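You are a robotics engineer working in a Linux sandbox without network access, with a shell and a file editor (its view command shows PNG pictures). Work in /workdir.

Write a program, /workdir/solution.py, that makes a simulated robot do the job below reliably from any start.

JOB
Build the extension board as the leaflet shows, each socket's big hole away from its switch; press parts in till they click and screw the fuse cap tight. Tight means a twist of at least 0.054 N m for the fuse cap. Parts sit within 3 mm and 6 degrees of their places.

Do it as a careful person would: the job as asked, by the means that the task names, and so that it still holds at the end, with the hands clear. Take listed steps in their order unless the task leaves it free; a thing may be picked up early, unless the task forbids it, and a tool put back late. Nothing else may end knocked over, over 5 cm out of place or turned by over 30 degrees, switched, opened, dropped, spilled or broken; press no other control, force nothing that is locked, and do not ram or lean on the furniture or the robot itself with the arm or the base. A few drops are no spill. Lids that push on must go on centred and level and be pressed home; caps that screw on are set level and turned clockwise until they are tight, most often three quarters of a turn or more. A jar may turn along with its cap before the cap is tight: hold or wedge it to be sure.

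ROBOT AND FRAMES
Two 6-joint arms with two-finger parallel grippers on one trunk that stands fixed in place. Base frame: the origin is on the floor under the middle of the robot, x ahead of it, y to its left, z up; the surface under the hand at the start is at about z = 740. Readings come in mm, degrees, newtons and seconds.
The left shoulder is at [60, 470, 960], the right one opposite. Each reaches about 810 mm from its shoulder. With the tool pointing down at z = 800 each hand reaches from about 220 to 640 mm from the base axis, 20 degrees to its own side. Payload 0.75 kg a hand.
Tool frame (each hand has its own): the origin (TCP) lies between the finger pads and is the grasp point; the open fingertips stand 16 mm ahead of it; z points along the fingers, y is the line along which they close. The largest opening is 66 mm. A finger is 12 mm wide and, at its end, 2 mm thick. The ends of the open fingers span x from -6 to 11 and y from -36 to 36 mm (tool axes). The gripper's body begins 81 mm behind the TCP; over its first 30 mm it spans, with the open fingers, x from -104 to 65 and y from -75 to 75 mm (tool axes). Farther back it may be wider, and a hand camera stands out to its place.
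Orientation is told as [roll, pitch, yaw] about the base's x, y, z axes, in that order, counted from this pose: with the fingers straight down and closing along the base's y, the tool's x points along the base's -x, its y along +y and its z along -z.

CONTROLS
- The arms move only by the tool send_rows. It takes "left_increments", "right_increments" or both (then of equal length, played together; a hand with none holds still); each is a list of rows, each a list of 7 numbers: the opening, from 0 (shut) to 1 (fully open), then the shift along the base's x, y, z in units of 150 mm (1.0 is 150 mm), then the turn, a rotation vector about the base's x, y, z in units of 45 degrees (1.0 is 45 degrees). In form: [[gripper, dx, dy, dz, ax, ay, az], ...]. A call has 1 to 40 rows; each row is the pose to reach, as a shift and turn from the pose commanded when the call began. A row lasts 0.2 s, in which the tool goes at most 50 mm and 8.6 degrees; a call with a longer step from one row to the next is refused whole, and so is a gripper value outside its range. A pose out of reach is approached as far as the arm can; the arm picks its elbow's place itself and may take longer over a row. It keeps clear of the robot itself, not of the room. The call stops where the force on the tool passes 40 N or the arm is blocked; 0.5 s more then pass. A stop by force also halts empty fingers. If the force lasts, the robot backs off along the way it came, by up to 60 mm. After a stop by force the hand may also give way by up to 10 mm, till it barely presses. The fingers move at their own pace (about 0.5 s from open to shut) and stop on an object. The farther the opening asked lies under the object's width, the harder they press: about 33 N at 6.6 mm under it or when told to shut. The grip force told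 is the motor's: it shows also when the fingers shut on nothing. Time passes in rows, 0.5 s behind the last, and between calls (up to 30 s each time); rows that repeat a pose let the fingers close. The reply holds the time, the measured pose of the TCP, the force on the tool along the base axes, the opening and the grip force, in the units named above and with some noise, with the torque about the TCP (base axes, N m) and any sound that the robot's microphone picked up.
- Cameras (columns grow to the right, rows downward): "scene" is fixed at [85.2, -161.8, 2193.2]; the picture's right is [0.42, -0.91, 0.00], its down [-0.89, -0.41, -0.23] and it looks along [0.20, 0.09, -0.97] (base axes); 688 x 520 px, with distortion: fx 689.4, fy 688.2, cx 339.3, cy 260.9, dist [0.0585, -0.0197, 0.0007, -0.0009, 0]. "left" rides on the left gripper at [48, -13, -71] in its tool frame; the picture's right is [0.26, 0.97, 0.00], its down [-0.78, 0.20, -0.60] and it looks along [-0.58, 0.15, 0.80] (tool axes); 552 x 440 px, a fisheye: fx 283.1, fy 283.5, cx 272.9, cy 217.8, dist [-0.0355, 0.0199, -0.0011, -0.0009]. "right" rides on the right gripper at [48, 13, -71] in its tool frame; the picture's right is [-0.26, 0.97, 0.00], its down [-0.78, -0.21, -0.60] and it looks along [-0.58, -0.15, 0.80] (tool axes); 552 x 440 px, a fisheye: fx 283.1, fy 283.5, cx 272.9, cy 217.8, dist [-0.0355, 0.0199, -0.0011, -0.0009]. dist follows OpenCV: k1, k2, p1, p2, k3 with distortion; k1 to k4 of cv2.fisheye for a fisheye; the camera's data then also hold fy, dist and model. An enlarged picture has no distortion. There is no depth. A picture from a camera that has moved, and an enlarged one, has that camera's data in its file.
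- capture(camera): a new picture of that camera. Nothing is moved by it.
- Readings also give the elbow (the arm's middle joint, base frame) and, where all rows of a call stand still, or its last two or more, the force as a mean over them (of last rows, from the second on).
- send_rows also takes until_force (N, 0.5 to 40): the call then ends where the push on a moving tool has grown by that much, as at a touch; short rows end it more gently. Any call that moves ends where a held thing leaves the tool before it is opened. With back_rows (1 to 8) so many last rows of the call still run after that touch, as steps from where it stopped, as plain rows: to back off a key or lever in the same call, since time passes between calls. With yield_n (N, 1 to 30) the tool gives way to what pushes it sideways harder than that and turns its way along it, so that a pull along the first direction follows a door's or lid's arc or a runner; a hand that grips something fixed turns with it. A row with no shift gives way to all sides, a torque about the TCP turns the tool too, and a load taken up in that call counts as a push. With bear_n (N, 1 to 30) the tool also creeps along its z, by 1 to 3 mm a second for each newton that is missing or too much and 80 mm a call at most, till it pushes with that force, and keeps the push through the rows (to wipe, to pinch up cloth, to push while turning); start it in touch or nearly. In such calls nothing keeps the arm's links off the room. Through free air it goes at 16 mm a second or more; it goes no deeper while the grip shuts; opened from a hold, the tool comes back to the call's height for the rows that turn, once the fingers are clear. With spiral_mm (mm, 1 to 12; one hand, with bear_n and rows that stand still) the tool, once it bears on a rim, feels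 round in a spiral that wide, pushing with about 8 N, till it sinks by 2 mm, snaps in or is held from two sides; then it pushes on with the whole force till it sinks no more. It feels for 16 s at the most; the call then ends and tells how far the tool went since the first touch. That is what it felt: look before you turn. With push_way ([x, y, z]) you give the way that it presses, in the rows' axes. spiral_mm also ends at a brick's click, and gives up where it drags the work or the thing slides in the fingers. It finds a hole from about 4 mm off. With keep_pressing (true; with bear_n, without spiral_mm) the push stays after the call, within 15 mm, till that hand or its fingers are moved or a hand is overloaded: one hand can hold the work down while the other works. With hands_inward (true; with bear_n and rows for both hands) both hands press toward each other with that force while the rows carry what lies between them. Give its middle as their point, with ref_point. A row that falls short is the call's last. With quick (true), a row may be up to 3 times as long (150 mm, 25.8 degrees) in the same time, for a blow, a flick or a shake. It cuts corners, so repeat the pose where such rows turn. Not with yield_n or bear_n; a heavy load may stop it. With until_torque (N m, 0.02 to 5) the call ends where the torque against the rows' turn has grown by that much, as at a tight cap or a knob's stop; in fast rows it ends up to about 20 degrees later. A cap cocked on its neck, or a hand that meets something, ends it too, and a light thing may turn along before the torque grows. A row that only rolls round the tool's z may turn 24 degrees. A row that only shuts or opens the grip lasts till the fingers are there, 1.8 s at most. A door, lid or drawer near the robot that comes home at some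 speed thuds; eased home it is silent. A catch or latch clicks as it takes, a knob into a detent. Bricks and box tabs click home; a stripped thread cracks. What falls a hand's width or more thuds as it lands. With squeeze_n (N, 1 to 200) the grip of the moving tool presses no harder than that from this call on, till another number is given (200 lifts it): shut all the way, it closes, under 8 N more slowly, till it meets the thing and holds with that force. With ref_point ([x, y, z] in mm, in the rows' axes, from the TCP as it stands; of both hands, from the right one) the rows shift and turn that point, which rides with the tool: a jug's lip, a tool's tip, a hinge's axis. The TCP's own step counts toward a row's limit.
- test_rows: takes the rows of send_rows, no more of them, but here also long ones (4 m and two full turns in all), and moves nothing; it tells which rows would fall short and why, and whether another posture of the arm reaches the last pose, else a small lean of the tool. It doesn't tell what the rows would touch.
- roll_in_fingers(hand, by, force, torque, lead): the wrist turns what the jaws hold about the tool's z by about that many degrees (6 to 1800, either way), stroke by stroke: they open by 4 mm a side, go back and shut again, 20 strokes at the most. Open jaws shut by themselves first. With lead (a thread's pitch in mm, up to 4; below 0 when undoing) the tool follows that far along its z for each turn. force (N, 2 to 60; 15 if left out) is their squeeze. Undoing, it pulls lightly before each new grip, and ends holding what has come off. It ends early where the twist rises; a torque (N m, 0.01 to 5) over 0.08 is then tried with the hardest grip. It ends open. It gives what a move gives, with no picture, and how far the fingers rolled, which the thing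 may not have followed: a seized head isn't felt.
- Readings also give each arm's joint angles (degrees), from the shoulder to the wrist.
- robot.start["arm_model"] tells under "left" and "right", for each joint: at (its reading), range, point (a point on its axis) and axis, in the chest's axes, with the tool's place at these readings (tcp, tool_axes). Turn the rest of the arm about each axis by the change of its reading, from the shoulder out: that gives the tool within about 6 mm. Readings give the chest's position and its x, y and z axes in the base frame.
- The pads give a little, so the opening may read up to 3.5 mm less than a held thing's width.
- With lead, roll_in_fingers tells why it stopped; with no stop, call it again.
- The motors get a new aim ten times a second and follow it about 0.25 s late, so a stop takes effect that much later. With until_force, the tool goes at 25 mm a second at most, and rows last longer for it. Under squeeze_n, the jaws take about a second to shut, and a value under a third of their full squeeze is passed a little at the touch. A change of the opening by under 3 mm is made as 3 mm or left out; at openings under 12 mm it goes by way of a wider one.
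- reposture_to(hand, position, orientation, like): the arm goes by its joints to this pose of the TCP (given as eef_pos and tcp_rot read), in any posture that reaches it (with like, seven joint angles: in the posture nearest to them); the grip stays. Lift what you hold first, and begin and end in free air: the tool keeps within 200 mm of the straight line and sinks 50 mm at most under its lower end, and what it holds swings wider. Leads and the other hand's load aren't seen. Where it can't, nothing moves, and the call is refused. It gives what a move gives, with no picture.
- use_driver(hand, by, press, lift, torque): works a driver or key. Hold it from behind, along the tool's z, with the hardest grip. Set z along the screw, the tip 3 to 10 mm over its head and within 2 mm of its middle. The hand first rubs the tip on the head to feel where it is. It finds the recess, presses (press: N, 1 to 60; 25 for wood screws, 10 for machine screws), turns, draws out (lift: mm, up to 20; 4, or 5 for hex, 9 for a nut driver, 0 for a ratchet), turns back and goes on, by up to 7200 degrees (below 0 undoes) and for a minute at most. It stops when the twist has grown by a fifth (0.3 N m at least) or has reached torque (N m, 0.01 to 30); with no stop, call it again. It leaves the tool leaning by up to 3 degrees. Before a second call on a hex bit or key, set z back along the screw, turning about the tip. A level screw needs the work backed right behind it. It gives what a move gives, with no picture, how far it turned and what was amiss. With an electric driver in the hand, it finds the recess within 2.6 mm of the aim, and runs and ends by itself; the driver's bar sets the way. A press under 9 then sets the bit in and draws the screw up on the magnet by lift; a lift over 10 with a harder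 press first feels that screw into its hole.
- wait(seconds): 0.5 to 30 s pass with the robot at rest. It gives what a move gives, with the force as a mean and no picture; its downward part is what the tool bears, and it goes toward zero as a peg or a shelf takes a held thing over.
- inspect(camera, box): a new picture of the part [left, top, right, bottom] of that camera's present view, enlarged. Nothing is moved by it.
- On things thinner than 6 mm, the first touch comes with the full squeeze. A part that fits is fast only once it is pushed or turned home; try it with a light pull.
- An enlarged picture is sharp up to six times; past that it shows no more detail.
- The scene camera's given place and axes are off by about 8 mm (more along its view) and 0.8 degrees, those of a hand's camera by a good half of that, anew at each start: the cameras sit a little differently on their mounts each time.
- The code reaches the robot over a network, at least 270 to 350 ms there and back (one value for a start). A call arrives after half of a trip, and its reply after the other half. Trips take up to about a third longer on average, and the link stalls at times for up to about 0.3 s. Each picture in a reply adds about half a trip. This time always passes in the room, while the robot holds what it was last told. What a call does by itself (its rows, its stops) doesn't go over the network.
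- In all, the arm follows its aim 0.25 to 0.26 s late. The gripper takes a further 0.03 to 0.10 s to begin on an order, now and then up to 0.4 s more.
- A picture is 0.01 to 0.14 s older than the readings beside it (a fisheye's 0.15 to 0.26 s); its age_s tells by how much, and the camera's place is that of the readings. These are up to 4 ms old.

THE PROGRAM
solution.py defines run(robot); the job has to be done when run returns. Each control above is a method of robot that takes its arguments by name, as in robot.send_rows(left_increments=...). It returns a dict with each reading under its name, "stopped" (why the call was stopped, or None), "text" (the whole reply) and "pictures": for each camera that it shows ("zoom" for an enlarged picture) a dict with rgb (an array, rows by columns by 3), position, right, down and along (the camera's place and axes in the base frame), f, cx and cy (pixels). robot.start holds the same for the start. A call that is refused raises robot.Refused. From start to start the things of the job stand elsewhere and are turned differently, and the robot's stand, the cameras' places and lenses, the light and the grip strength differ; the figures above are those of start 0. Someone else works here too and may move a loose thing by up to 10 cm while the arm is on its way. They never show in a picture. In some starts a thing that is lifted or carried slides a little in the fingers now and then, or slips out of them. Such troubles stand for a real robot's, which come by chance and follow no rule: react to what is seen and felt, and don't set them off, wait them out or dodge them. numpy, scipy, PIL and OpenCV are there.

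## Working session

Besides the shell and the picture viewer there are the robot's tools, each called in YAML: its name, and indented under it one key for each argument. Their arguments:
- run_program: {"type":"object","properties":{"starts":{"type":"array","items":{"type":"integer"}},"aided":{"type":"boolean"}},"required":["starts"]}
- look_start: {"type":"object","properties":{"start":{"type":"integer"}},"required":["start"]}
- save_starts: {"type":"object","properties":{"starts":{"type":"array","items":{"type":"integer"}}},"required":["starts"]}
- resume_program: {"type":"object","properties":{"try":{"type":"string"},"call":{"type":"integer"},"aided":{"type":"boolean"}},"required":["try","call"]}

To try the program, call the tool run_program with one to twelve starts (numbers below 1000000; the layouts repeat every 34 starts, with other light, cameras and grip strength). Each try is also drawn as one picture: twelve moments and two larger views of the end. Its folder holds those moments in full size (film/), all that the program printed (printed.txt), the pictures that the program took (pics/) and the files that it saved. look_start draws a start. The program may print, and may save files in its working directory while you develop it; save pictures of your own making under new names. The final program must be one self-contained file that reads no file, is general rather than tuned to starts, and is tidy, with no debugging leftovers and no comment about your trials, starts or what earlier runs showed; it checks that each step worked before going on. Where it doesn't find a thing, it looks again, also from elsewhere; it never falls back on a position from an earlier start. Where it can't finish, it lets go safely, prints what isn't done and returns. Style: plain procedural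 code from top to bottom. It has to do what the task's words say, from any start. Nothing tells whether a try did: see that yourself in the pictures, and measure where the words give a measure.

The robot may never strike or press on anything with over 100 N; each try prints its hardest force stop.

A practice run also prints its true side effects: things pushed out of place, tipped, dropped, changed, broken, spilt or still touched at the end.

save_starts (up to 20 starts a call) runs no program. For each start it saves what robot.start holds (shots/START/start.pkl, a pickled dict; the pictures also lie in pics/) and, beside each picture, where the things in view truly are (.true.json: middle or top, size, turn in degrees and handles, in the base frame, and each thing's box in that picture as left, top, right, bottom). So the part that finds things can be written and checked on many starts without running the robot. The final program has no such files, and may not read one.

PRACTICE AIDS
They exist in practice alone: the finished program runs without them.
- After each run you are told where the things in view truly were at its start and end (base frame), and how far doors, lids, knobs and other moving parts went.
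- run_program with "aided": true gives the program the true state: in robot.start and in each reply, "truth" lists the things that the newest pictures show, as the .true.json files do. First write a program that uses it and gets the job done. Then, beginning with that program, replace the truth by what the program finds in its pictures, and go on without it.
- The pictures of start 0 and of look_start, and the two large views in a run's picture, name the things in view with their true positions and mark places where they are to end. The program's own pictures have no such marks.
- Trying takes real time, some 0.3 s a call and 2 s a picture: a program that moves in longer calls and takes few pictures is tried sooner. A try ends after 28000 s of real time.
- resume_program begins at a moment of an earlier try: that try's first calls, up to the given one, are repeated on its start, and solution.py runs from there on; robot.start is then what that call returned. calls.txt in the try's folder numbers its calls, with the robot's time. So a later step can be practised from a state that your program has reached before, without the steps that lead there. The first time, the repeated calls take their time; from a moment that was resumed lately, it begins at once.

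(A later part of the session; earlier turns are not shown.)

```bash
cd /workdir && cat src/65_planning.py src/70_surveying.py
```

```text
# ---------------------------------------------------------------- choosing grasps
# A part that no hand can take straight to its place is put down on the way, as often as it takes.

# Ways to hold each kind: the part's axis along which the fingers close, the width, the point between
# the pads, how low and how far to the side of it a fingertip may go, the most tilt, and a cost.
CLOSINGS = {"x": rz(90), "y": np.eye(3), "z": rx(90), "-y": rx(180)}
GRIPS = {
    **{name: [("y", 7.7, (x, 0, z), 5, 99, 45, abs(x) / 25 + (z > 11) * 2)
              for x in (0, -26, 26, -52, 52) for z in (11, 16)]
       + [(line, width, (x, 0, z), low, 99, 30, abs(x) / 100) for x in (-40, 40, -66, 66)
          for line, width, z, low in (("z", 15.3, 7.7, 2.5), ("-y", 12, 2, 7))] for name in RAIL_PLACES},
    "surge guard": [("y", 40, (0, 0, 11), 3.5, 9, 110, 0), ("x", 24, (0, 0, 11), 3.5, 17, 110, 0)],
    "frame": [("y", 20.5, (-4, -6.75, 8.5), 6, 99, 10, 0), ("y", 59.5, (-4, -26.25, 8.5), 3.5, 99, 35, 3.5)]
    + [("x", 15, (x, 16, 8.5), 6, 99, 35, 2) for x in (-30, 22)],
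    "charger": [("y", 45, (0, 0, 24), 4.5, 8, 180, 0), ("x", 22, (0, 0, 24), 4.5, 19, 180, 0.5),
                ("z", 28, (0, 0, 14), 99, 6, 135, 2)],
    "socket": [("y", 45, (0, 0, 24), 4.5, 19, 180, 0), ("x", 44, (0, 0, 24), 4.5, 19, 180, 0)],
    "switch": [("y", 30, (0, 0, 24), 4.5, 8, 180, 0), ("x", 22, (0, 0, 24), 4.5, 12, 180, 0),
               ("z", 29, (0, 0, 14.5), 99, 6, 135, 2)],
    "holder": [("y", 19.6, (0, 0, 24), 4.5, 7, 120, 0), ("z", 36, (0, 0, 18), 99, 5, 135, 3)],
    "lamp": [("y", 14, (0, 0, 24.5), 5, 4.7, 180, 0), ("z", 30, (0, 0, 15), 99, 4, 135, 3)],
    "cover": [("y", 56.8, (-4, -27.6, 8), 5, 99, 35, 0), ("y", 15.1, (-4, -6.75, 8), 4.5, 99, 20, 1)]
    + [("x", 6.6, (x, 14, 8), 5, 99, 35, 3) for x in (-30, 22)],
    "fuse": [("y", 6, (0, 0, 26), 7, 1.8, 110, 0)],
    "cap": [("y", 22.3, (0, 0, 14), 7, 9, 180, 0)],
}

# How far the tool should lean on a round part that is put in, with the camera higher and lower, and the cost of
# leaning farther: the camera has to see the part's foot, and the wrist has to turn the cap about its axis.
LEANS = {"holder": (-16, 16, 12), "lamp": (-16, 16, 12), "fuse": (-11, 41, 12), "cap": (-1, 1, np.inf)}


def grasps_of(kind):
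    """Poses of the tool in the part's frame, with each one's width and cost."""
    poses, widths, costs = [], [], []
    for line, width, point, low, side, most, cost in GRIPS[kind]:
        for tilt in np.arange(-most, most + 1, 5):
            for flip in (0, 180) if line != "z" or abs(tilt) >= 45 or kind in RAIL_PLACES else ():
                R = ry(tilt) @ rz(flip) @ DOWN
                T = pose(R, -R @ (0 if kind == "cap" else 2.0, 0, 9))
                tips = apply(T, TIP_POINTS[TIP_POINTS[:, 2] > 7])
                way = -np.sign(tilt) * (20 < abs(tilt) < 160)
                high = 99 if line == "z" else bounds(kind)[1][2] - point[2] - 1.5
                lift = max(-low - tips[:, 2].min(), 0) if abs(tilt) < 115 else min(high - tips[:, 2].max(), 0)
                T = shifted(T, (-way * max((way * tips[:, 0]).max() - side, 0), 0, lift))
                poses.append(pose(CLOSINGS[line], point) @ T)
                widths.append(width)
                costs.append(cost)
    return {"poses": np.array(poses), "widths": np.array(widths), "costs": np.array(costs)}


GRASPS = {kind: grasps_of(kind) for kind in GRIPS}


def equivalents(kind, T):
    """The poses of a part that can't be told from this one."""
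    if kind in ROUND and abs(T[2, 2]) > 0.7:
        return T @ pose(rz(np.arange(0, 360, 15)))
    if kind in ROUND:
        return pose(rz(heading(T[:3, 2])) @ ry(np.arccos(T[2, 2]) / DEG), T[:3, 3])[None]
    return T @ pose(rz([0] if kind in ("socket", "frame", "cover") else [0, 180]))


def tool_costs(arm, maps, tools, openings, inserting=False):
    """The cost of coming down to each of these poses of the tool; infinite where the hand can't."""
    costs = np.full(len(tools), np.inf)
    index = np.flatnonzero(tools[:, 2, 2] < -np.cos(58 * DEG))
    q = joints_for(arm, tools[index])
    index, q = index[leeway(q) > 2], q[leeway(q) > 2]
    above = joints_for(arm, raised(tools[index], HOVER))
    room = np.minimum(leeway(q), leeway(above))
    fine = (room > 2) & (np.abs(above - q).max(1) < 30)
    index, q, room = index[fine], q[fine], room[fine]
    tilt = np.arccos(np.minimum(-tools[index, 2, 2], 1)) / DEG
    costs[index] = (tilt / 35) ** 2 + np.maximum(1 - room / 12, 0) ** 2 * 3 + np.maximum(1 - q[:, 4] / 35, 0) * 4
    if inserting:
        eye = apply(tools[index], arm["camera"][None, :3, 3])[:, 0] - tools[index, :3, 3]
        costs[index] += np.maximum(0.65 - eye[:, 2] / np.linalg.norm(eye, axis=1), 0) * 12
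        costs[index] += np.maximum(tilt - 35, 0) / 4
    for opening in np.unique(openings):
        some = index[openings[index] == opening]
        points = np.vstack([opened(ROOT_POINTS, opening), BODY_POINTS])
        tips = clearances(maps[:2], tools[some], opened(TIP_POINTS, opening))
        body = clearances(maps[1:], tools[some], points)
        close = tools[some, 0, 3] < 360
        costs[some[close][near_stand(arm, q[openings[index] == opening][close], points)]] = np.inf
        costs[some] += np.where((tips[0] < 1) | (body[0] < 4), np.inf,
                                1.5 * (tips[1] < 1) + 3 * np.clip(1 - body[1] / 15, 0, 1))
    return costs


def options(world, maps, kind, poses, spare, inserting=False):
    """For each of these poses, the cost of each grasp of each hand, and the equivalent pose that has it."""
    variants = [equivalents(kind, T) for T in poses]
    ends = np.cumsum([len(group) for group in variants])[:-1]
    tools = (np.vstack(variants)[:, None] @ GRASPS[kind]["poses"]).reshape(-1, 4, 4)
    openings = np.minimum(GRASPS[kind]["widths"] + 2 * spare, FULL_OPENING)
    costs = [tool_costs(arm, maps, tools, np.resize(openings, len(tools)), inserting) for arm in world["arms"].values()]
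    groups = np.split(np.hstack([cost.reshape(-1, len(openings)) for cost in costs]), ends)
    return (np.array([group.min(0) for group in groups]),
            [group[cost.argmin(0)] for group, cost in zip(variants, groups)])


def usual_rests(kind):
    return [resting(kind, rest) for rest in RESTS[kind][:2 if kind in ("switch", "charger", "holder", "lamp") else 1]]


def stopovers(world, maps, kind, count, rests):
    """Free poses on the table at which a part could be put down, in these ways of resting."""
    rng, rests = np.random.default_rng(world["moves"]), np.array(rests)
    spots = rng.uniform((230, -350, TABLE), (620, 480, TABLE), (40000, 3))
    spots[::2] = rng.uniform((230, -130, TABLE), (480, 130, TABLE), (20000, 3))
    poses = pose(rz(rng.uniform(0, 360, len(spots))), spots)
    poses = poses @ rests[rng.integers(len(rests), size=len(spots))]
    blocked = np.where((maps[2] > TABLE + 1) | ~world["table"], 1e4, 0).astype(np.float32)
    poses = poses[clearances([blocked], poses, apply(np.eye(4), [middle(kind)]))[0] > 0]
    return poses[clearances([blocked], poses, body_points(kind, 16))[0] > 0][:count]


def plan_move(world, thing, goal):
    """The next move of a part on its way to the goal; None if there is no way."""
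    kind, maps = thing["kind"], relief(world, [thing])
    grasps = GRASPS[kind]
    extra = np.tile(grasps["costs"], 2)
    (start,), (starts,) = options(world, maps, kind, [thing["pose"]], 5)
    (end,), (ends,) = options(world, maps, kind, [goal], 2.5, inserting=True)
    lean = np.tile(heading(-grasps["poses"][:, 2, [2, 0]]), 2)
    least, most, penalty = LEANS.get(kind, (0, 0, 0))
    end = end + np.where((least <= lean) & (lean <= most), 0, penalty)
    for arm, costs, seats in zip(world["arms"].values(), end.reshape(2, -1), ends.reshape(2, -1, 1, 1, 4, 4)):
        room = leeway(joints_for(arm, seats @ tilted_poses(kind) @ grasps["poses"][:, None, None])).min(2)
        costs += np.clip(10 - room.max(1), 0, 12) + (room < 6).mean(1) * 2
    total, target, final = start + end + extra + 20 * (kind in ROUND and thing.get("propped", 0)), ends, True
    if total.min() > 5:
        rests = usual_rests(kind)
        if min(rest_error(kind, rest, thing["pose"]) for rest in rests) > 0.7 and not thing.get("block"):
            rests = [resting(kind, rest) for rest in RESTS[kind]]
        poses = stopovers(world, maps, kind, 150 if kind in ROUND else 400, rests)
        costs, variants = options(world, maps, kind, poses, 5) if len(poses) else (np.zeros((0, len(end))), [])
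        rest_of_way = (costs + end + extra).min(1)
        for _ in range(3):
            if len(poses) and (costs + start + rest_of_way[:, None]).min() > 8:
                onward = (costs + extra + rest_of_way[:, None]).min(0) + 4
                rest_of_way = np.minimum(rest_of_way, (costs + onward).min(1))
        detours = costs + start + extra + rest_of_way[:, None] + 3.5
        if len(poses) and detours.min() < total.min():
            best = detours.min(1).argmin()
            total, target, final = detours[best], variants[best], False
    best = total.argmin()
    if not np.isfinite(total[best]):
        return None
    hand, number = divmod(best, len(grasps["poses"]))
    return {"thing": thing, "arm": world["arms"][HANDS[hand]], "grasp": grasps["poses"][number], "final": final,
            "width": grasps["widths"][number], "opening": min(grasps["widths"][number] + 10, FULL_OPENING),
            "from": starts[best], "to": target[best], "cost": total[best]}


def rolled_over(move):
    """True if the move takes a rail other than by its back."""
    return move["thing"]["kind"] in RAIL_PLACES and move["grasp"][2, 2] > -0.55


def plan_haul(world, thing):
    """A move that only brings a part nearer, or None. The fingers may come askew: it turns as they shut."""
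    kind, T, maps = thing["kind"], thing["pose"], relief(world)
    square = (equivalents(kind, T)[:, None] @ GRASPS[kind]["poses"]).reshape(-1, 4, 4)
    widths, extra = (np.resize(GRASPS[kind][key], len(square)) for key in ("widths", "costs"))
    most_yaw = np.where(np.abs(square[:, :3, 1] @ T[:3, 2]) > 0.5, 9, 45) if kind in ROUND else 27
    tips, move = pose(p=apply(square, [(2, 0, 14)])[:, 0]), {"cost": np.inf}
    for roll, yaw, spare in itertools.product((0, 10, -10, 20, -20, 30, -30), range(-45, 46, 9), (3, 6, 10)):
        askew = abs(roll) / 6 + np.where(abs(yaw) > most_yaw, np.inf, 2.5 * abs(yaw) / most_yaw) + spare / 10
        if askew.min() > move["cost"]:
            continue
        rolled = Rotation.from_rotvec(np.cross(square[:, :3, 1], UP) * roll * DEG).as_matrix()
        tools, swing = tips @ pose(rolled) @ inv(tips) @ square, tips @ pose(rz(yaw)) @ inv(tips)
        openings = np.minimum(widths / np.cos(roll * DEG) / np.cos(yaw * DEG) + 2 * spare, FULL_OPENING)
        lowest = apply(tools, TIP_POINTS)[..., 2].min(1) - np.abs(tools[:, 2, 1]) * openings / 2
        tools = raised(tools, np.clip(TABLE + 1.5 - lowest, 0, 3.5 if kind in ROUND else 5))
        for arm in world["arms"].values():
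            costs = tool_costs(arm, maps, swing @ tools, openings) + extra / 2 + askew
            best = costs.argmin()
            if costs[best] < move["cost"]:
                move = {"thing": thing, "arm": arm, "grasp": inv(T) @ tools[best], "from": swing[best] @ T,
                        "final": False, "width": widths[best], "opening": openings[best], "cost": costs[best]}
    if np.isfinite(move["cost"]) and rolled_over(move):
        return {**move, "to": T}
    maps = relief(finished(world), [thing])
    as_it_lies = [shifted(T, -np.r_[centre_of(thing)[:2], TABLE])]
    rests = usual_rests(kind) if thing.get("block") or thing.get("propped") else as_it_lies
    spots = stopovers(world, maps, kind, 300, rests)
    if not np.isfinite(move["cost"]) or not len(spots):
        return None
    costs = tool_costs(move["arm"], maps, raised(spots, 2) @ move["grasp"], np.full(len(spots), move["width"] + 14))
    costs += options(world, maps, kind, spots, 5)[0].min(1)
    return {**move, "to": spots[costs.argmin()]} if np.isfinite(costs.min()) else None


def plan_hand_over(world, giver):
    """The other hand's move to take a rail in mid air. Both hands lean outward, at right angles to each other."""
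    thing, maps = giver["held"], relief(world)
    taker, grasps = next(arm for arm in world["arms"].values() if arm is not giver), GRASPS[thing["kind"]]
    held, ways = inv(giver["in hand"]), grasps["poses"][:, :3, 2]
    fine = np.flatnonzero((np.abs(grasps["poses"][:, 0, 3] - held[0, 3]) > 75) & (np.abs(ways[:, 0]) < 0.37)
                          & (np.abs(held[2, 2] - ways[:, 2] - 1) < 0.5))
    poses = np.array([at(x, y, TABLE + 150, yaw) @ pose(rx(roll)) for x, y, yaw, roll in itertools.product(
        (300, 360, 420), (-60, 0, 60), range(0, 360, 20), range(45, 360, 90))])
    costs = grasps["costs"][fine]
    for arm, holds in ((giver, held[None]), (taker, grasps["poses"][fine])):
        tools = (poses[:, None] @ holds).reshape(-1, 4, 4)
        cost = sum(tool_costs(arm, maps, tools @ pose(p=-back * UP), np.full(len(tools), 40))
                   for back in (0, HANDS_APART))
        costs = costs + (cost + 10 * tools[:, 1, 2] * np.sign(SHOULDERS[arm["hand"]][1])).reshape(len(poses), -1)
    if not np.isfinite(costs.min()):
        raise Setback(f"the hands can't pass the {thing['kind']} on")
    best, number = np.unravel_index(costs.argmin(), costs.shape)
    return {"thing": thing, "arm": taker, "grasp": grasps["poses"][fine[number]], "final": False,
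            "width": grasps["widths"][fine[number]], "from": poses[best], "cost": costs.min()}


def next_move(world, things, goal=None):
    """The best move of any of these parts: on its way to the goal if that can be, else nearer; or None."""
    plans = [lambda room, thing: plan_move(room, thing, goal)] * (goal is not None) + [plan_haul]
    world["moves"] += 1
    for plan, room in itertools.product(plans, (world, {**world, "margins": TIGHT_MARGINS})):
        moves = list(filter(None, (plan(room, thing) for thing in things)))
        if moves:
            return min(moves, key=lambda move: move["cost"])
    return None


def finished(world, before="fuse"):
    """The world with the board built up to the parts of one kind."""
    last = max(number for number, (kind, _) in enumerate(STEPS) if kind == before)
    built = [{"kind": kind, "pose": world["board"]["pose"] @ place, "state": "seated"} for kind, place in STEPS[:last]]
    return {**world, "things": world["things"] + built}


# ---------------------------------------------------------------- the map of the table
# A thing is loose, held, seated in the board, dropped, or gone from where the map had it.

WALL = 530
SEARCH_SPOTS = [(x, y, TABLE) for x in (310, 530) for y in (-340, -120, 100, 320, 520)]


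def board_model(world, but=None):
    """The board as it is built so far. What lies under the frame is too dim to be of use."""
    seated = [thing for thing in world["things"] if thing["state"] == "seated" and thing is not but]
    faces = FACES["shell"]
    if any(thing["kind"] == "frame" for thing in seated):
        faces = SHELL_WALL + patch(rectangle(260, 104), 20, "shade")
        seated = [thing for thing in seated if thing["place"][2, 3] > 20]
    return solid(faces + [face for thing in seated for face in placed(FACES[thing["kind"]], thing["place"])])


def move_board(world, T):
    world["board"]["pose"] = T
    for thing in world["things"]:
        if thing["state"] == "seated":
            thing["pose"] = T @ thing["place"]


def things_of(world, kind, states=("loose",)):
    return [thing for thing in world["things"] if thing["kind"] == kind and thing["state"] in states]


def missing(world):
    """How many of each kind the map lacks. The fuse is looked for only once it has left its block."""
    counts = {**COUNTS, "fuse": min(len(things_of(world, "fuse", ("dropped", "gone"))), 1)}
    counts = {kind: count - len(things_of(world, kind, (*STANDING, "held"))) for kind, count in counts.items()}
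    return {kind: count for kind, count in counts.items() if count > 0}


def scene_view(world):
    return add_contrast(top_view(scene_tiles(world), WORK_LOW, WORK_HIGH))


def survey(world, view):
    """Makes the first map."""
    world["things"] = find_things(view, {"shell": 1, "cover": 1, "frame": 1, "block": 1})
    if not things_of(world, "shell"):
        raise Setback("the board's shell isn't to be seen")
    world["board"], world["leaflet"] = world["things"][0], find_leaflet(view)
    world["home"], world["wall"] = world["board"]["pose"], world["board"]["pose"][1, 3] + WALL
    fence_off(world, view)
    world["things"] += find_things(view, missing(world))
    points = np.vstack([surroundings(thing["kind"], thing["pose"], 0)[:, :2] for thing in world["things"]])
    outline = cv2.convexHull(np.rint(points - MAP_LOW)[:, ::-1].astype(np.int32))
    world["table"] = cv2.fillConvexPoly(np.zeros(MAP_SIZE, np.uint8), outline, 1) > 0
    world["room"] = room_heights(world)


def find_board(world, view):
    """Finds the board anew, wherever it has got to."""
    model, T = board_model(world), world["board"]["pose"]
    fit = locate(view, model, T, spread((3, 3, 0.5), (0.2, 0.2, 1.5)), reaches=(3, 2))
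    if not fit or fit["score"] < 0.55:
        merit, T = max(matches(view, "shell", model, (0, 0), 3), key=lambda match: match[0], default=(0, T))
        trace("board anew", merit, twist_to(world["board"]["pose"], T))
        if merit > 0.55:
            move_board(world, settled("shell", T, view["pose"][:3, 3]))


def is_there(world, thing):
    """True if a close look from above shows the thing. The map then has it as it is seen."""
    outline = surroundings(thing["kind"], thing["pose"], 0)
    arm = bring_camera(world, outline, 160 + np.ptp(outline, axis=0).max() / 3)
    seen = arm and look_at(world, arm, thing)
    if seen is not None:
        thing.update(pose=seen, doubted=False, proven=thing["state"] == "gone", state="loose")
    return seen is not None


def add_from(world, view):
    """Looks for what the map lacks in a view."""
    fence_off(world, view)
    for thing in world["things"]:
        if thing["state"] in STANDING:
            cover_up(view, silhouette(view, thing))
    for _ in range(4):
        found = find_things(view, missing(world), None)
        if not found:
            return
        trace("found", missing(world), [(t["kind"], t["pose"][:2, 3].round(), round(t["merit"], 2)) for t in found], picture=view)
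        world["things"] += [thing for thing in found if is_there(world, thing)]


def look_down(world, spot):
    """Looks for what the map lacks on the table round a spot, with a hand's camera."""
    spot = np.array(spot, float)
    arm = bring_camera(world, spot + frame_points(-110, 110, -110, 110, 0, 40), 300)
    if arm is None:
        return
    picture = hand_picture(world, arm, frame_points(*(spot[[0, 0, 1, 1]] + (-180, 180, -180, 180)), TABLE, 40))
    hidden = draw(picture, [fingers(arm)], (0, 0, *picture["rgb"].shape[1::-1]))[1] > 0
    picture["rgb"] = picture["rgb"] * ~hidden[..., None]
    view = top_view([picture], spot[:2] - 180, spot[:2] + 180)
    view["covered"] &= cv2.erode(view["rgb"].max(2), np.ones((7, 7))) > 0
    add_from(world, add_contrast(view))


def laid_on(heights, kind, T):
    """The pose in which a part comes to lie on a map of heights if it sinks from T and tilts a little."""
    centre = pose(p=apply(T, middle(kind)))
    points = apply(T, body_points(kind, 7))
    ground = heights[tuple(np.clip(points[:, :2] - MAP_LOW, 0, MAP_SIZE - 1).astype(int).T)]
    rise_of_points = np.c_[np.ones(len(points)), points[:, :2] - centre[:2, 3]]
    height, slope_x, slope_y = linprog((1, 0, 0), -rise_of_points, points[:, 2] - ground,
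                                       bounds=[(None, None), (-0.3, 0.3), (-0.3, 0.3)]).x
    return centre @ pose(rot(np.array([slope_y, -slope_x, 0]) / DEG), UP * height) @ inv(centre) @ T


def borne(heights, kind, fits):
    """The fits in which a part neither sinks into this map of heights nor floats above it."""
    fits = list(filter(None, fits))
    poses = np.reshape([fit["pose"] for fit in fits], (-1, 4, 4))
    sunk = clearances([cv2.erode(heights, np.ones((11, 11)))], poses, MODELS[kind]["points"])[0] < -5
    floating = clearances([heights], poses, body_points(kind, 4))[0] > 8
    return list(itertools.compress(fits, ~sunk & ~floating))


def search_round(world, thing):
    """Looks closely for a part that has fallen, in the ways in which it could lie on or against others."""
    kind, spot = thing["kind"], np.r_[centre_of(thing)[:2], TABLE]
    model, reach = MODELS[kind], 60 + np.ptp(surroundings(kind, thing["pose"], 0)[:, :2], axis=0).max() / 2
    region = spot + frame_points(-reach, reach, -reach, reach, 30, 30)
    arm = bring_camera(world, region, 130 + reach)
    if arm is None:
        return
    picture, heights = hand_picture(world, arm, region), relief(world)[0]
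    others, swing = [fingers(arm), *neighbours(world, thing, 400)], (3, 3, 5) if kind in LONG else (10, 10, 18)

    def fitted(guess):
        covariance = about(guess, apply(guess, middle(kind)), (10, 10, 5), swing)
        return locate(picture, model, guess, covariance, [fingers(arm)], good=0)

    yaws = range(-24, 25, 12) if kind in PLATES else range(0, 180, 15) if kind in LONG else range(0, 360, 45)
    guesses = [at(*spot + (x, y, 0), heading(thing["pose"][:3, 0]) + yaw) @ resting(kind, rest)
               for rest in RESTS[kind][:3] for yaw in yaws for x, y in itertools.product(range(-60, 61, 24), repeat=2)]
    fits = [fitted(thing["pose"])] + [fitted(laid_on(heights, kind, guess)) for guess in guesses]
    fits = sifted(picture, model, [fit for fit in fits if fit and fit["score"] > 0.4], others)
    fits += sifted(picture, model, [fitted(laid_on(heights, kind, fit["pose"])) for fit in fits[:30]], others)
    fits = sorted(borne(heights, kind, fits), key=lambda fit: -fit["merit"] * min(len(fit["matched"]) / 300, 1))
    trace("round", kind, [round(fit["score"], 2) for fit in fits[:8]], picture=picture, fits=fits[:1])
    for fit in fits[:2]:
        found = {"kind": kind, "pose": fit["pose"], "state": "loose", "propped": True}
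        if is_there(world, found):
            return world["things"].append(found)


def remap(world):
    """Brings the map up to date: with the scene camera, then with the hands' cameras."""
    park(world)
    view = scene_view(world)
    find_board(world, view)
    world["things"] = [thing for thing in world["things"] if thing["state"] != "loose" or not thing.get("block")]
    for thing in world["things"]:
        if thing["state"] == "gone" or thing["state"] == "loose" and thing is not world["board"] and (
                thing["doubted"] or likeness(view, MODELS[thing["kind"]], thing["pose"]) < 0.6):
            if not is_there(world, thing):
                thing["state"] = "gone"
    add_from(world, view)
    for thing in [thing for thing in world["things"] if thing["state"] in ("dropped", "gone")]:
        if thing["kind"] in missing(world):
            look_down(world, (*centre_of(thing)[:2], TABLE))
        if thing["kind"] in missing(world) and (thing["state"] == "dropped" or thing.get("propped")):
            search_round(world, thing)
    for spot in SEARCH_SPOTS:
        if missing(world):
            look_down(world, spot)
    world["things"] = [thing for thing in world["things"]
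                       if thing["state"] in (*STANDING, "held") or thing["kind"] in missing(world).keys() - {"fuse"}]
    if not things_of(world, "fuse", (*STANDING, "held")):
        world["things"] += [{"kind": "fuse", "pose": block["pose"] @ FUSE_IN_BLOCK, "state": "loose", "block": block}
                            for block in things_of(world, "block")]
```

```bash
cd /workdir && cat src/75_handling.py src/90_main.py
```

```text
# ---------------------------------------------------------------- looking closely, picking up, putting down

def neighbours(world, thing, reach=200):
    return [(MODELS[other["kind"]], other["pose"]) for other in world["things"]
            if other is not thing and other["kind"] != "fuse" and other["state"] in STANDING
            and norm(centre_of(other) - centre_of(thing)) < reach]


def about(T, point, shift, turn, axes=np.eye(3)):
    """Covariance of the pose T from doubts that are told at a point and in axes of their own."""
    L = lever(T[:3, 3] - point) @ np.kron(np.eye(2), axes)
    return L @ spread(shift, turn) @ L.T


def right_way_round(picture, T):
    """The cap's ends have the same outline. The one that faces the camera is its mouth if its middle is darker."""
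    height, sight = bounds("cap")[1][2], picture["pose"][:3, 3] - apply(T, middle("cap"))
    flipped = T @ pose(ry(180), UP * height)
    top_first, mouth_first = (T, flipped) if T[:3, 2] @ sight > 0 else (flipped, T)
    if angle_between(top_first[:3, 2], sight) > 68:
        return T
    rings = project(picture, apply(top_first, [level(circle(diameter), height) for diameter in (6, 17)]))[0]
    bore, rim = np.median(sample(picture["smooth"], rings), (1, 2))
    trace("bore", round(bore / rim, 2))
    return mouth_first if bore < 0.8 * rim else top_first


def ways_up(kind, T, propped):
    """Groups of guesses at how a part lies, to be tried in turn: a rail may also have rolled over."""
    if kind not in RAIL_PLACES:
        return [lookalikes(kind, T)]
    centre, rolls = pose(p=middle(kind)), np.arange(0, 360, 30) if propped else np.array([0, 81.6, -81.6, 180])
    guesses = T @ centre @ pose(rx(rolls - heading(T[2, [2, 1]]))) @ inv(centre)
    if not propped:
        heights = apply(np.array([T, *guesses]), MODELS[kind]["points"])[..., 2].min(1)
        guesses = raised(guesses, heights[0] - heights[1:])
    return guesses[:1], guesses[1:]


def look_at(world, arm, thing):
    """The pose of a loose thing as this hand sees it, or None. The fuse's block stands for the fuse."""
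    if thing.get("block"):
        seen = look_at(world, arm, thing["block"])
        thing["block"].update({"state": "gone"} if seen is None else {"pose": seen})
        return None if seen is None else seen @ FUSE_IN_BLOCK
    kind, T = thing["kind"], thing["pose"]
    picture = hand_picture(world, arm, surroundings(kind, T, 20))
    others = [fingers(arm), *neighbours(world, thing)]
    size, propped = np.ptp(bounds(kind), axis=0), thing.get("propped")
    depth, swings = 1.5, (0.6, 0.6, min(7, 360 / size.max()))
    if propped:
        depth, swings = 4 if kind in LONG else 1.5, np.minimum(7, 360 / np.maximum(np.roll(size, 1), np.roll(size, 2)))

    def best_fit(guesses, doubt):
        fits = [locate(picture, MODELS[kind], guess, about(guess, apply(guess, middle(kind)), (doubt, doubt, depth),
                                                           swings, rz(heading(guess[:3, 0]))), others)
                for guess in guesses]
        fits = borne(relief(world, [thing])[0], kind, fits) if propped else fits
        return next(iter(sifted(picture, MODELS[kind], fits, others)), None)

    for guesses in ways_up(kind, T, propped):
        fit = best_fit(guesses, 6)
        if fit and kind in LONG and (norm(twist_to(T, fit["pose"])[:3]) > 8 or fit["score"] < 0.75):
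            along = best_fit([fit["pose"] @ at(x, 0, 0) for x in range(-104, 105, 13)], 4)
            fit = along if along and along["merit"] > fit["merit"] + 0.08 else fit
        if fit and fit["score"] > 0.52:
            break
    trace("look", kind, fit and round(fit["score"], 2), fit and twist_to(T, fit["pose"]), picture=picture, fits=[fit])
    enough = 0.66 if kind in RAIL_PLACES else 0.5 if kind in ("frame", "lamp", "cap") else 0.58
    enough -= 0.15 * thing.get("proven", 0)
    if not fit or fit["score"] < enough:
        return None
    return right_way_round(picture, fit["pose"]) if kind == "cap" else fit["pose"]


def look_in_hand(arm, picture, others=()):
    """Finds how the part lies between the fingers: as before, as it was taken, or else after a slide."""
    kind, tool, others = arm["held"]["kind"], tool_pose(arm), [fingers(arm), *others]
    edges = model_edges(picture, MODELS[kind], held_pose(arm), others)
    fits = [(edges and judge(picture, edges, held_pose(arm)), 0.07)]
    for T, shift, swing, bonus in ((tool @ inv(arm["grasp"]), 1.1, 1, 0), (held_pose(arm), 4, 6, -0.06)):
        covariance = about(T, apply(tool, (2, 0, 11)), (shift, 0.8, shift), (0.7, swing, 0.7), tool[:3, :3])
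        fits.append((locate(picture, MODELS[kind], T, covariance, others, good=0.9), bonus))
    enough = max([50] + [0.7 * len(fit["matched"]) for fit, _ in fits if fit])
    merits = [fit["score"] * min(1, len(fit["matched"]) / enough) + bonus if fit else 0 for fit, bonus in fits]
    fit = fits[np.argmax(merits)][0]
    trace("in hand", kind, np.array(merits), fit and twist_to(inv(arm["grasp"]), inv(tool) @ fit["pose"]), picture=picture, fits=[fit])
    if max(merits) > 0.6:
        arm["in hand"] = inv(tool) @ fit["pose"]
    return max(merits) > 0.5


def shut_on(world, move, lying):
    """Shuts the fingers on a part that has this pose, and notes how they hold it."""
    arm, thing, T = move["arm"], move["thing"], lying @ move["grasp"]
    set_grip(world, arm, 0, squeeze_n=200)
    trace("shut", arm["opening"], move["width"], twist_to(T, tool_pose(arm)), arm["force"])
    if not -4 < arm["opening"] - move["width"] < (4 if move["final"] else 9):
        set_grip(world, arm, max(arm["opening"], move["width"]) + 8)
        if thing.get("block"):
            thing["state"] = "dropped"
        raise Setback(f"the fingers haven't shut on the {thing['kind']}")
    grasp = move["grasp"] @ nudged(np.eye(4), twist_to(np.eye(4), inv(T) @ tool_pose(arm)) * (1, 0, 1, 0, 1, 0))
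    arm.update({"held": thing, "grasp": grasp, "in hand": inv(grasp), "held width": arm["opening"],
                "taken from": lying})
    thing.update(state="held", block=None, propped=False, proven=False)


def pick_up(world, move, seen):
    arm, kind = move["arm"], move["thing"]["kind"]
    lying = seen @ inv(move["thing"]["pose"]) @ move["from"]
    T = lying @ move["grasp"]
    arrive(world, arm, raised(T, 18), np.array([(0, 0, 12)]), 1.0)
    glide(world, arm, T, 4)
    trace("at grasp", twist_to(T, tool_pose(arm)), arm["force"])
    if tool_pose(arm)[2, 3] - T[2, 3] > 4:
        raise Setback(f"the fingers don't get down round the {kind}")
    shut_on(world, move, lying)
    glide(world, arm, raised(T, HOVER))
    look_in_hand(arm, hand_picture(world, arm, surroundings(kind, held_pose(arm), 8), 1000))


def hand_over(world, giver):
    """Passes a rail that has rolled over to the other hand, which takes it a quarter turn nearer to its back."""
    move = plan_hand_over(world, giver)
    taker, back = move["arm"], pose(p=-HANDS_APART * UP)
    travel(world, giver, joints_for(giver, move["from"] @ inv(giver["in hand"])))
    look_in_hand(giver, hand_picture(world, giver, surroundings(move["thing"]["kind"], held_pose(giver), 10)))
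    lying, taker["grip"] = held_pose(giver), move["width"] + 22
    T = lying @ move["grasp"]
    travel(world, taker, joints_for(taker, T @ back))
    try:
        glide(world, taker, T @ pose(p=-25 * UP))
        arrive(world, taker, T @ pose(p=-25 * UP), np.array([(0, 0, 12)]), 1.0)
        glide(world, taker, T, 4)
        shut_on(world, move, lying)
        giver["held"] = None
        set_grip(world, giver, giver["opening"] + 24)
    finally:
        empty = taker if giver["held"] else giver
        glide(world, empty, true_pose(empty, empty["target"]) @ back)
        travel(world, empty, PARKED[empty["hand"]])
    if rolled_over(move):
        hand_over(world, taker)
    else:
        put_aside(world, taker)


def let_go(world, arm, spare):
    thing = arm["held"]
    thing["pose"], thing["state"], arm["held"] = held_pose(arm), "loose", None
    set_grip(world, arm, arm["opening"] + 2 * spare + 2)


def put_down(world, arm, target):
    thing = arm["held"]
    travel(world, arm, joints_for(arm, raised(target @ inv(arm["in hand"]), HOVER)))
    look_in_hand(arm, hand_picture(world, arm, surroundings(thing["kind"], held_pose(arm), 10)))
    T = target @ inv(arm["in hand"])
    glide(world, arm, raised(T, 8))
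    glide(world, arm, raised(T, -2), 3)
    trace("put down", twist_to(T, tool_pose(arm)), arm["force"])
    relax(world, arm)
    let_go(world, arm, 5)
    thing["pose"] = target
    rise(world, arm)


def put_aside(world, arm):
    """Puts the held part down wherever the hand can do that best, or else where it was taken from."""
    thing, maps = arm["held"], relief(world)
    poses = [T for spot in stopovers(world, maps, thing["kind"], 300, usual_rests(thing["kind"]))
             for T in equivalents(thing["kind"], spot)]
    poses = np.array([arm["taken from"], *poses])
    costs = tool_costs(arm, maps, poses @ inv(arm["in hand"]), np.full(len(poses), arm["opening"] + 12))
    put_down(world, arm, poses[(costs + 3 * (poses[:, 2, 2] < 0.9)).argmin()])


def reach_for(world, move):
    """Picks a part up as planned; False if it lies so differently that the move has to be planned anew."""
    arm, thing = move["arm"], move["thing"]
    trace("plan", thing["kind"], arm["hand"], move["final"], round(move["cost"], 1), move["width"], round(move["opening"]), move["from"][:3, 3], move["to"][:3, 3], "tilts", [round(angle_between(-(move[end] @ move["grasp"])[:3, 2], UP)) for end in ("from", "to")])
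    park(world, but=arm)
    arm["grip"] = move["opening"]
    travel(world, arm, joints_for(arm, raised(move["from"] @ move["grasp"], HOVER)))
    seen = look_at(world, arm, thing)
    if seen is None:
        thing["state"] = "loose" if thing.get("block") else "dropped" if thing.get("proven") else "gone"
        raise Setback(f"the {thing['kind']} isn't where it was")
    change = twist_to(thing["pose"], seen)
    if norm(change[3:]) > 25 or norm(change[:3]) > 12:
        thing["pose"] = seen
        return False
    pick_up(world, move, seen)
    return True


def fetch(world, kind, goal):
    """Gets a part of this kind into a hand that can bring it to the goal; gives its last move."""
    things = things_of(world, kind)
    if not things:
        raise Setback(f"no {kind} is to be found")
    things = [thing for thing in things if thing.get("propped")] or things
    for _ in range(8):
        move = next_move(world, things, goal)
        things = [move["thing"]] if move else things
        for thing in things:
            thing["doubted"] = True
        if move is None:
            raise Setback(f"no hand can get at the {kind}")
        if reach_for(world, move):
            if move["final"]:
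                return move
            if rolled_over(move):
                hand_over(world, move["arm"])
            else:
                put_down(world, move["arm"], move["to"])
    raise Setback(f"the {kind} doesn't come into a good grip")


def bring_nearer(world):
    """Moves the parts that the board would shut off as it grows."""
    for thing in [thing for thing in world["things"] if thing["kind"] in GRIPS and not thing.get("block")]:
        for _ in range(2):
            later = relief(finished(world, thing["kind"]), [thing])
            if thing["kind"] in LONG or options(world, later, thing["kind"], [thing["pose"]], 5)[0].min() < 5.5:
                break
            move = next_move(world, [thing])
            if move and reach_for(world, move):
                put_down(world, move["arm"], move["to"])


# ---------------------------------------------------------------- the job

def get_ready(world):
    """Maps the table and calibrates both arms."""
    for postures in (PARKED, ASIDE):
        for hand, arm in world["arms"].items():
            reposture(world, arm, postures[hand])
        try:
            survey(world, scene_view(world))
            break
        except Setback as setback:
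            print(f"Looking again: {setback}.")
    else:
        raise Setback("the board and the leaflet aren't to be found")
    trace([(t["kind"], round(t["merit"], 2)) for t in world["things"]])
    for arm in world["arms"].values():
        if not persist(world, calibrate, arm):
            raise Setback(f"the {arm['hand']} arm can't be calibrated")
    world["room"] = room_heights(world)
    persist(world, remap)
    persist(world, bring_nearer)


def part_in(world, kind, place):
    """The part that is in this place already, be it put in or fallen in; None if there is none."""
    board = world["board"]["pose"]
    for thing in things_of(world, kind, STANDING):
        if thing["state"] == "seated" and norm((thing["place"] - place)[:3, 3]) < 1:
            return thing
        for T in equivalents(kind, thing["pose"]) if thing["state"] == "loose" else ():
            error = twist_to(board @ place, T)
            if norm(error[:2]) < 2 and error[2] < FEET[kind]["guide"] - 2 and norm(error[3:]) < 9:
                thing.update(state="seated", place=place, pose=board @ place, height=max(error[2], 0), clicked=False)
                return thing
    return None


def fit_part(world, kind, place):
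    """Does one step of the leaflet, going on from wherever an earlier attempt has left it."""
    thing = part_in(world, kind, place)
    if thing is None:
        arm = next((arm for arm in world["arms"].values() if arm["held"]), None)
        if arm is None:
            move = fetch(world, kind, raised(world["board"]["pose"] @ place, release_height(kind)))
            arm = move["arm"]
            arm["place"] = pose((inv(world["board"]["pose"]) @ move["to"])[:3, :3], place[:3, 3])
        thing = insert(world, arm, arm["place"])
        if kind != "cap" and is_home(world, arm, thing):
            return
    if kind == "cap":
        return screw_tight(world, thing)
    for offset in (22, -30, 74) if kind in LONG else (0, 0):
        if thing["clicked"] or is_home(world, press_with_fingertips(world, thing, offset), thing):
            return
    raise Setback(f"the {kind} doesn't go home")


def clear_hands(world, keep=()):
    """Lifts the hands off the work and puts down what they hold, but for these kinds."""
    for arm in world["arms"].values():
        if not arm["held"] and arm["grip"] == 0 and arm["opening"] > 3:
            set_grip(world, arm, arm["opening"] + 8)
        if tool_pose(arm)[2, 3] < TABLE + 110:
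            rise(world, arm)
        if arm["held"] and arm["held"]["kind"] not in keep:
            put_aside(world, arm)


def withdraw(world):
    clear_hands(world)
    park(world)


def persist(world, step, *arguments):
    """True once the step is done. After a setback, or a fit that breaks down, the map is renewed."""
    for attempt in range(8):
        try:
            if attempt:
                clear_hands(world, keep=["fuse"])
                remap(world)
            step(world, *arguments)
            return True
        except (Setback, ValueError, world["robot"].Refused) as setback:
            print(f"Setback: {setback}.")
    return False


def run(robot):
    robot = Counted(robot)
    world = {"robot": robot, "arms": {hand: new_arm(robot.start, hand) for hand in HANDS}, "moves": 0}
    TRACE["world"] = world
    take_readings(world, robot.start)
    try:
        get_ready(world)
    except (Setback, robot.Refused) as setback:
        print(f"Nothing is done: {setback}.")
        return
    checkpoint(world, "cal")
    build(world, 0)


def build(world, first):
    for number, (kind, place) in list(enumerate(STEPS))[first:]:
        world["step"] = number
        trace("=====", number, kind)
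        if not persist(world, fit_part, kind, place):
            print("Not done:", ", ".join(kind for kind, _ in STEPS[number:]) + ".")
            break
        checkpoint(world, "done%d" % number)
    else:
        print("The extension board is built and its fuse cap is tight.")
    if not persist(world, withdraw):
        print("The hands aren't parked.")
```

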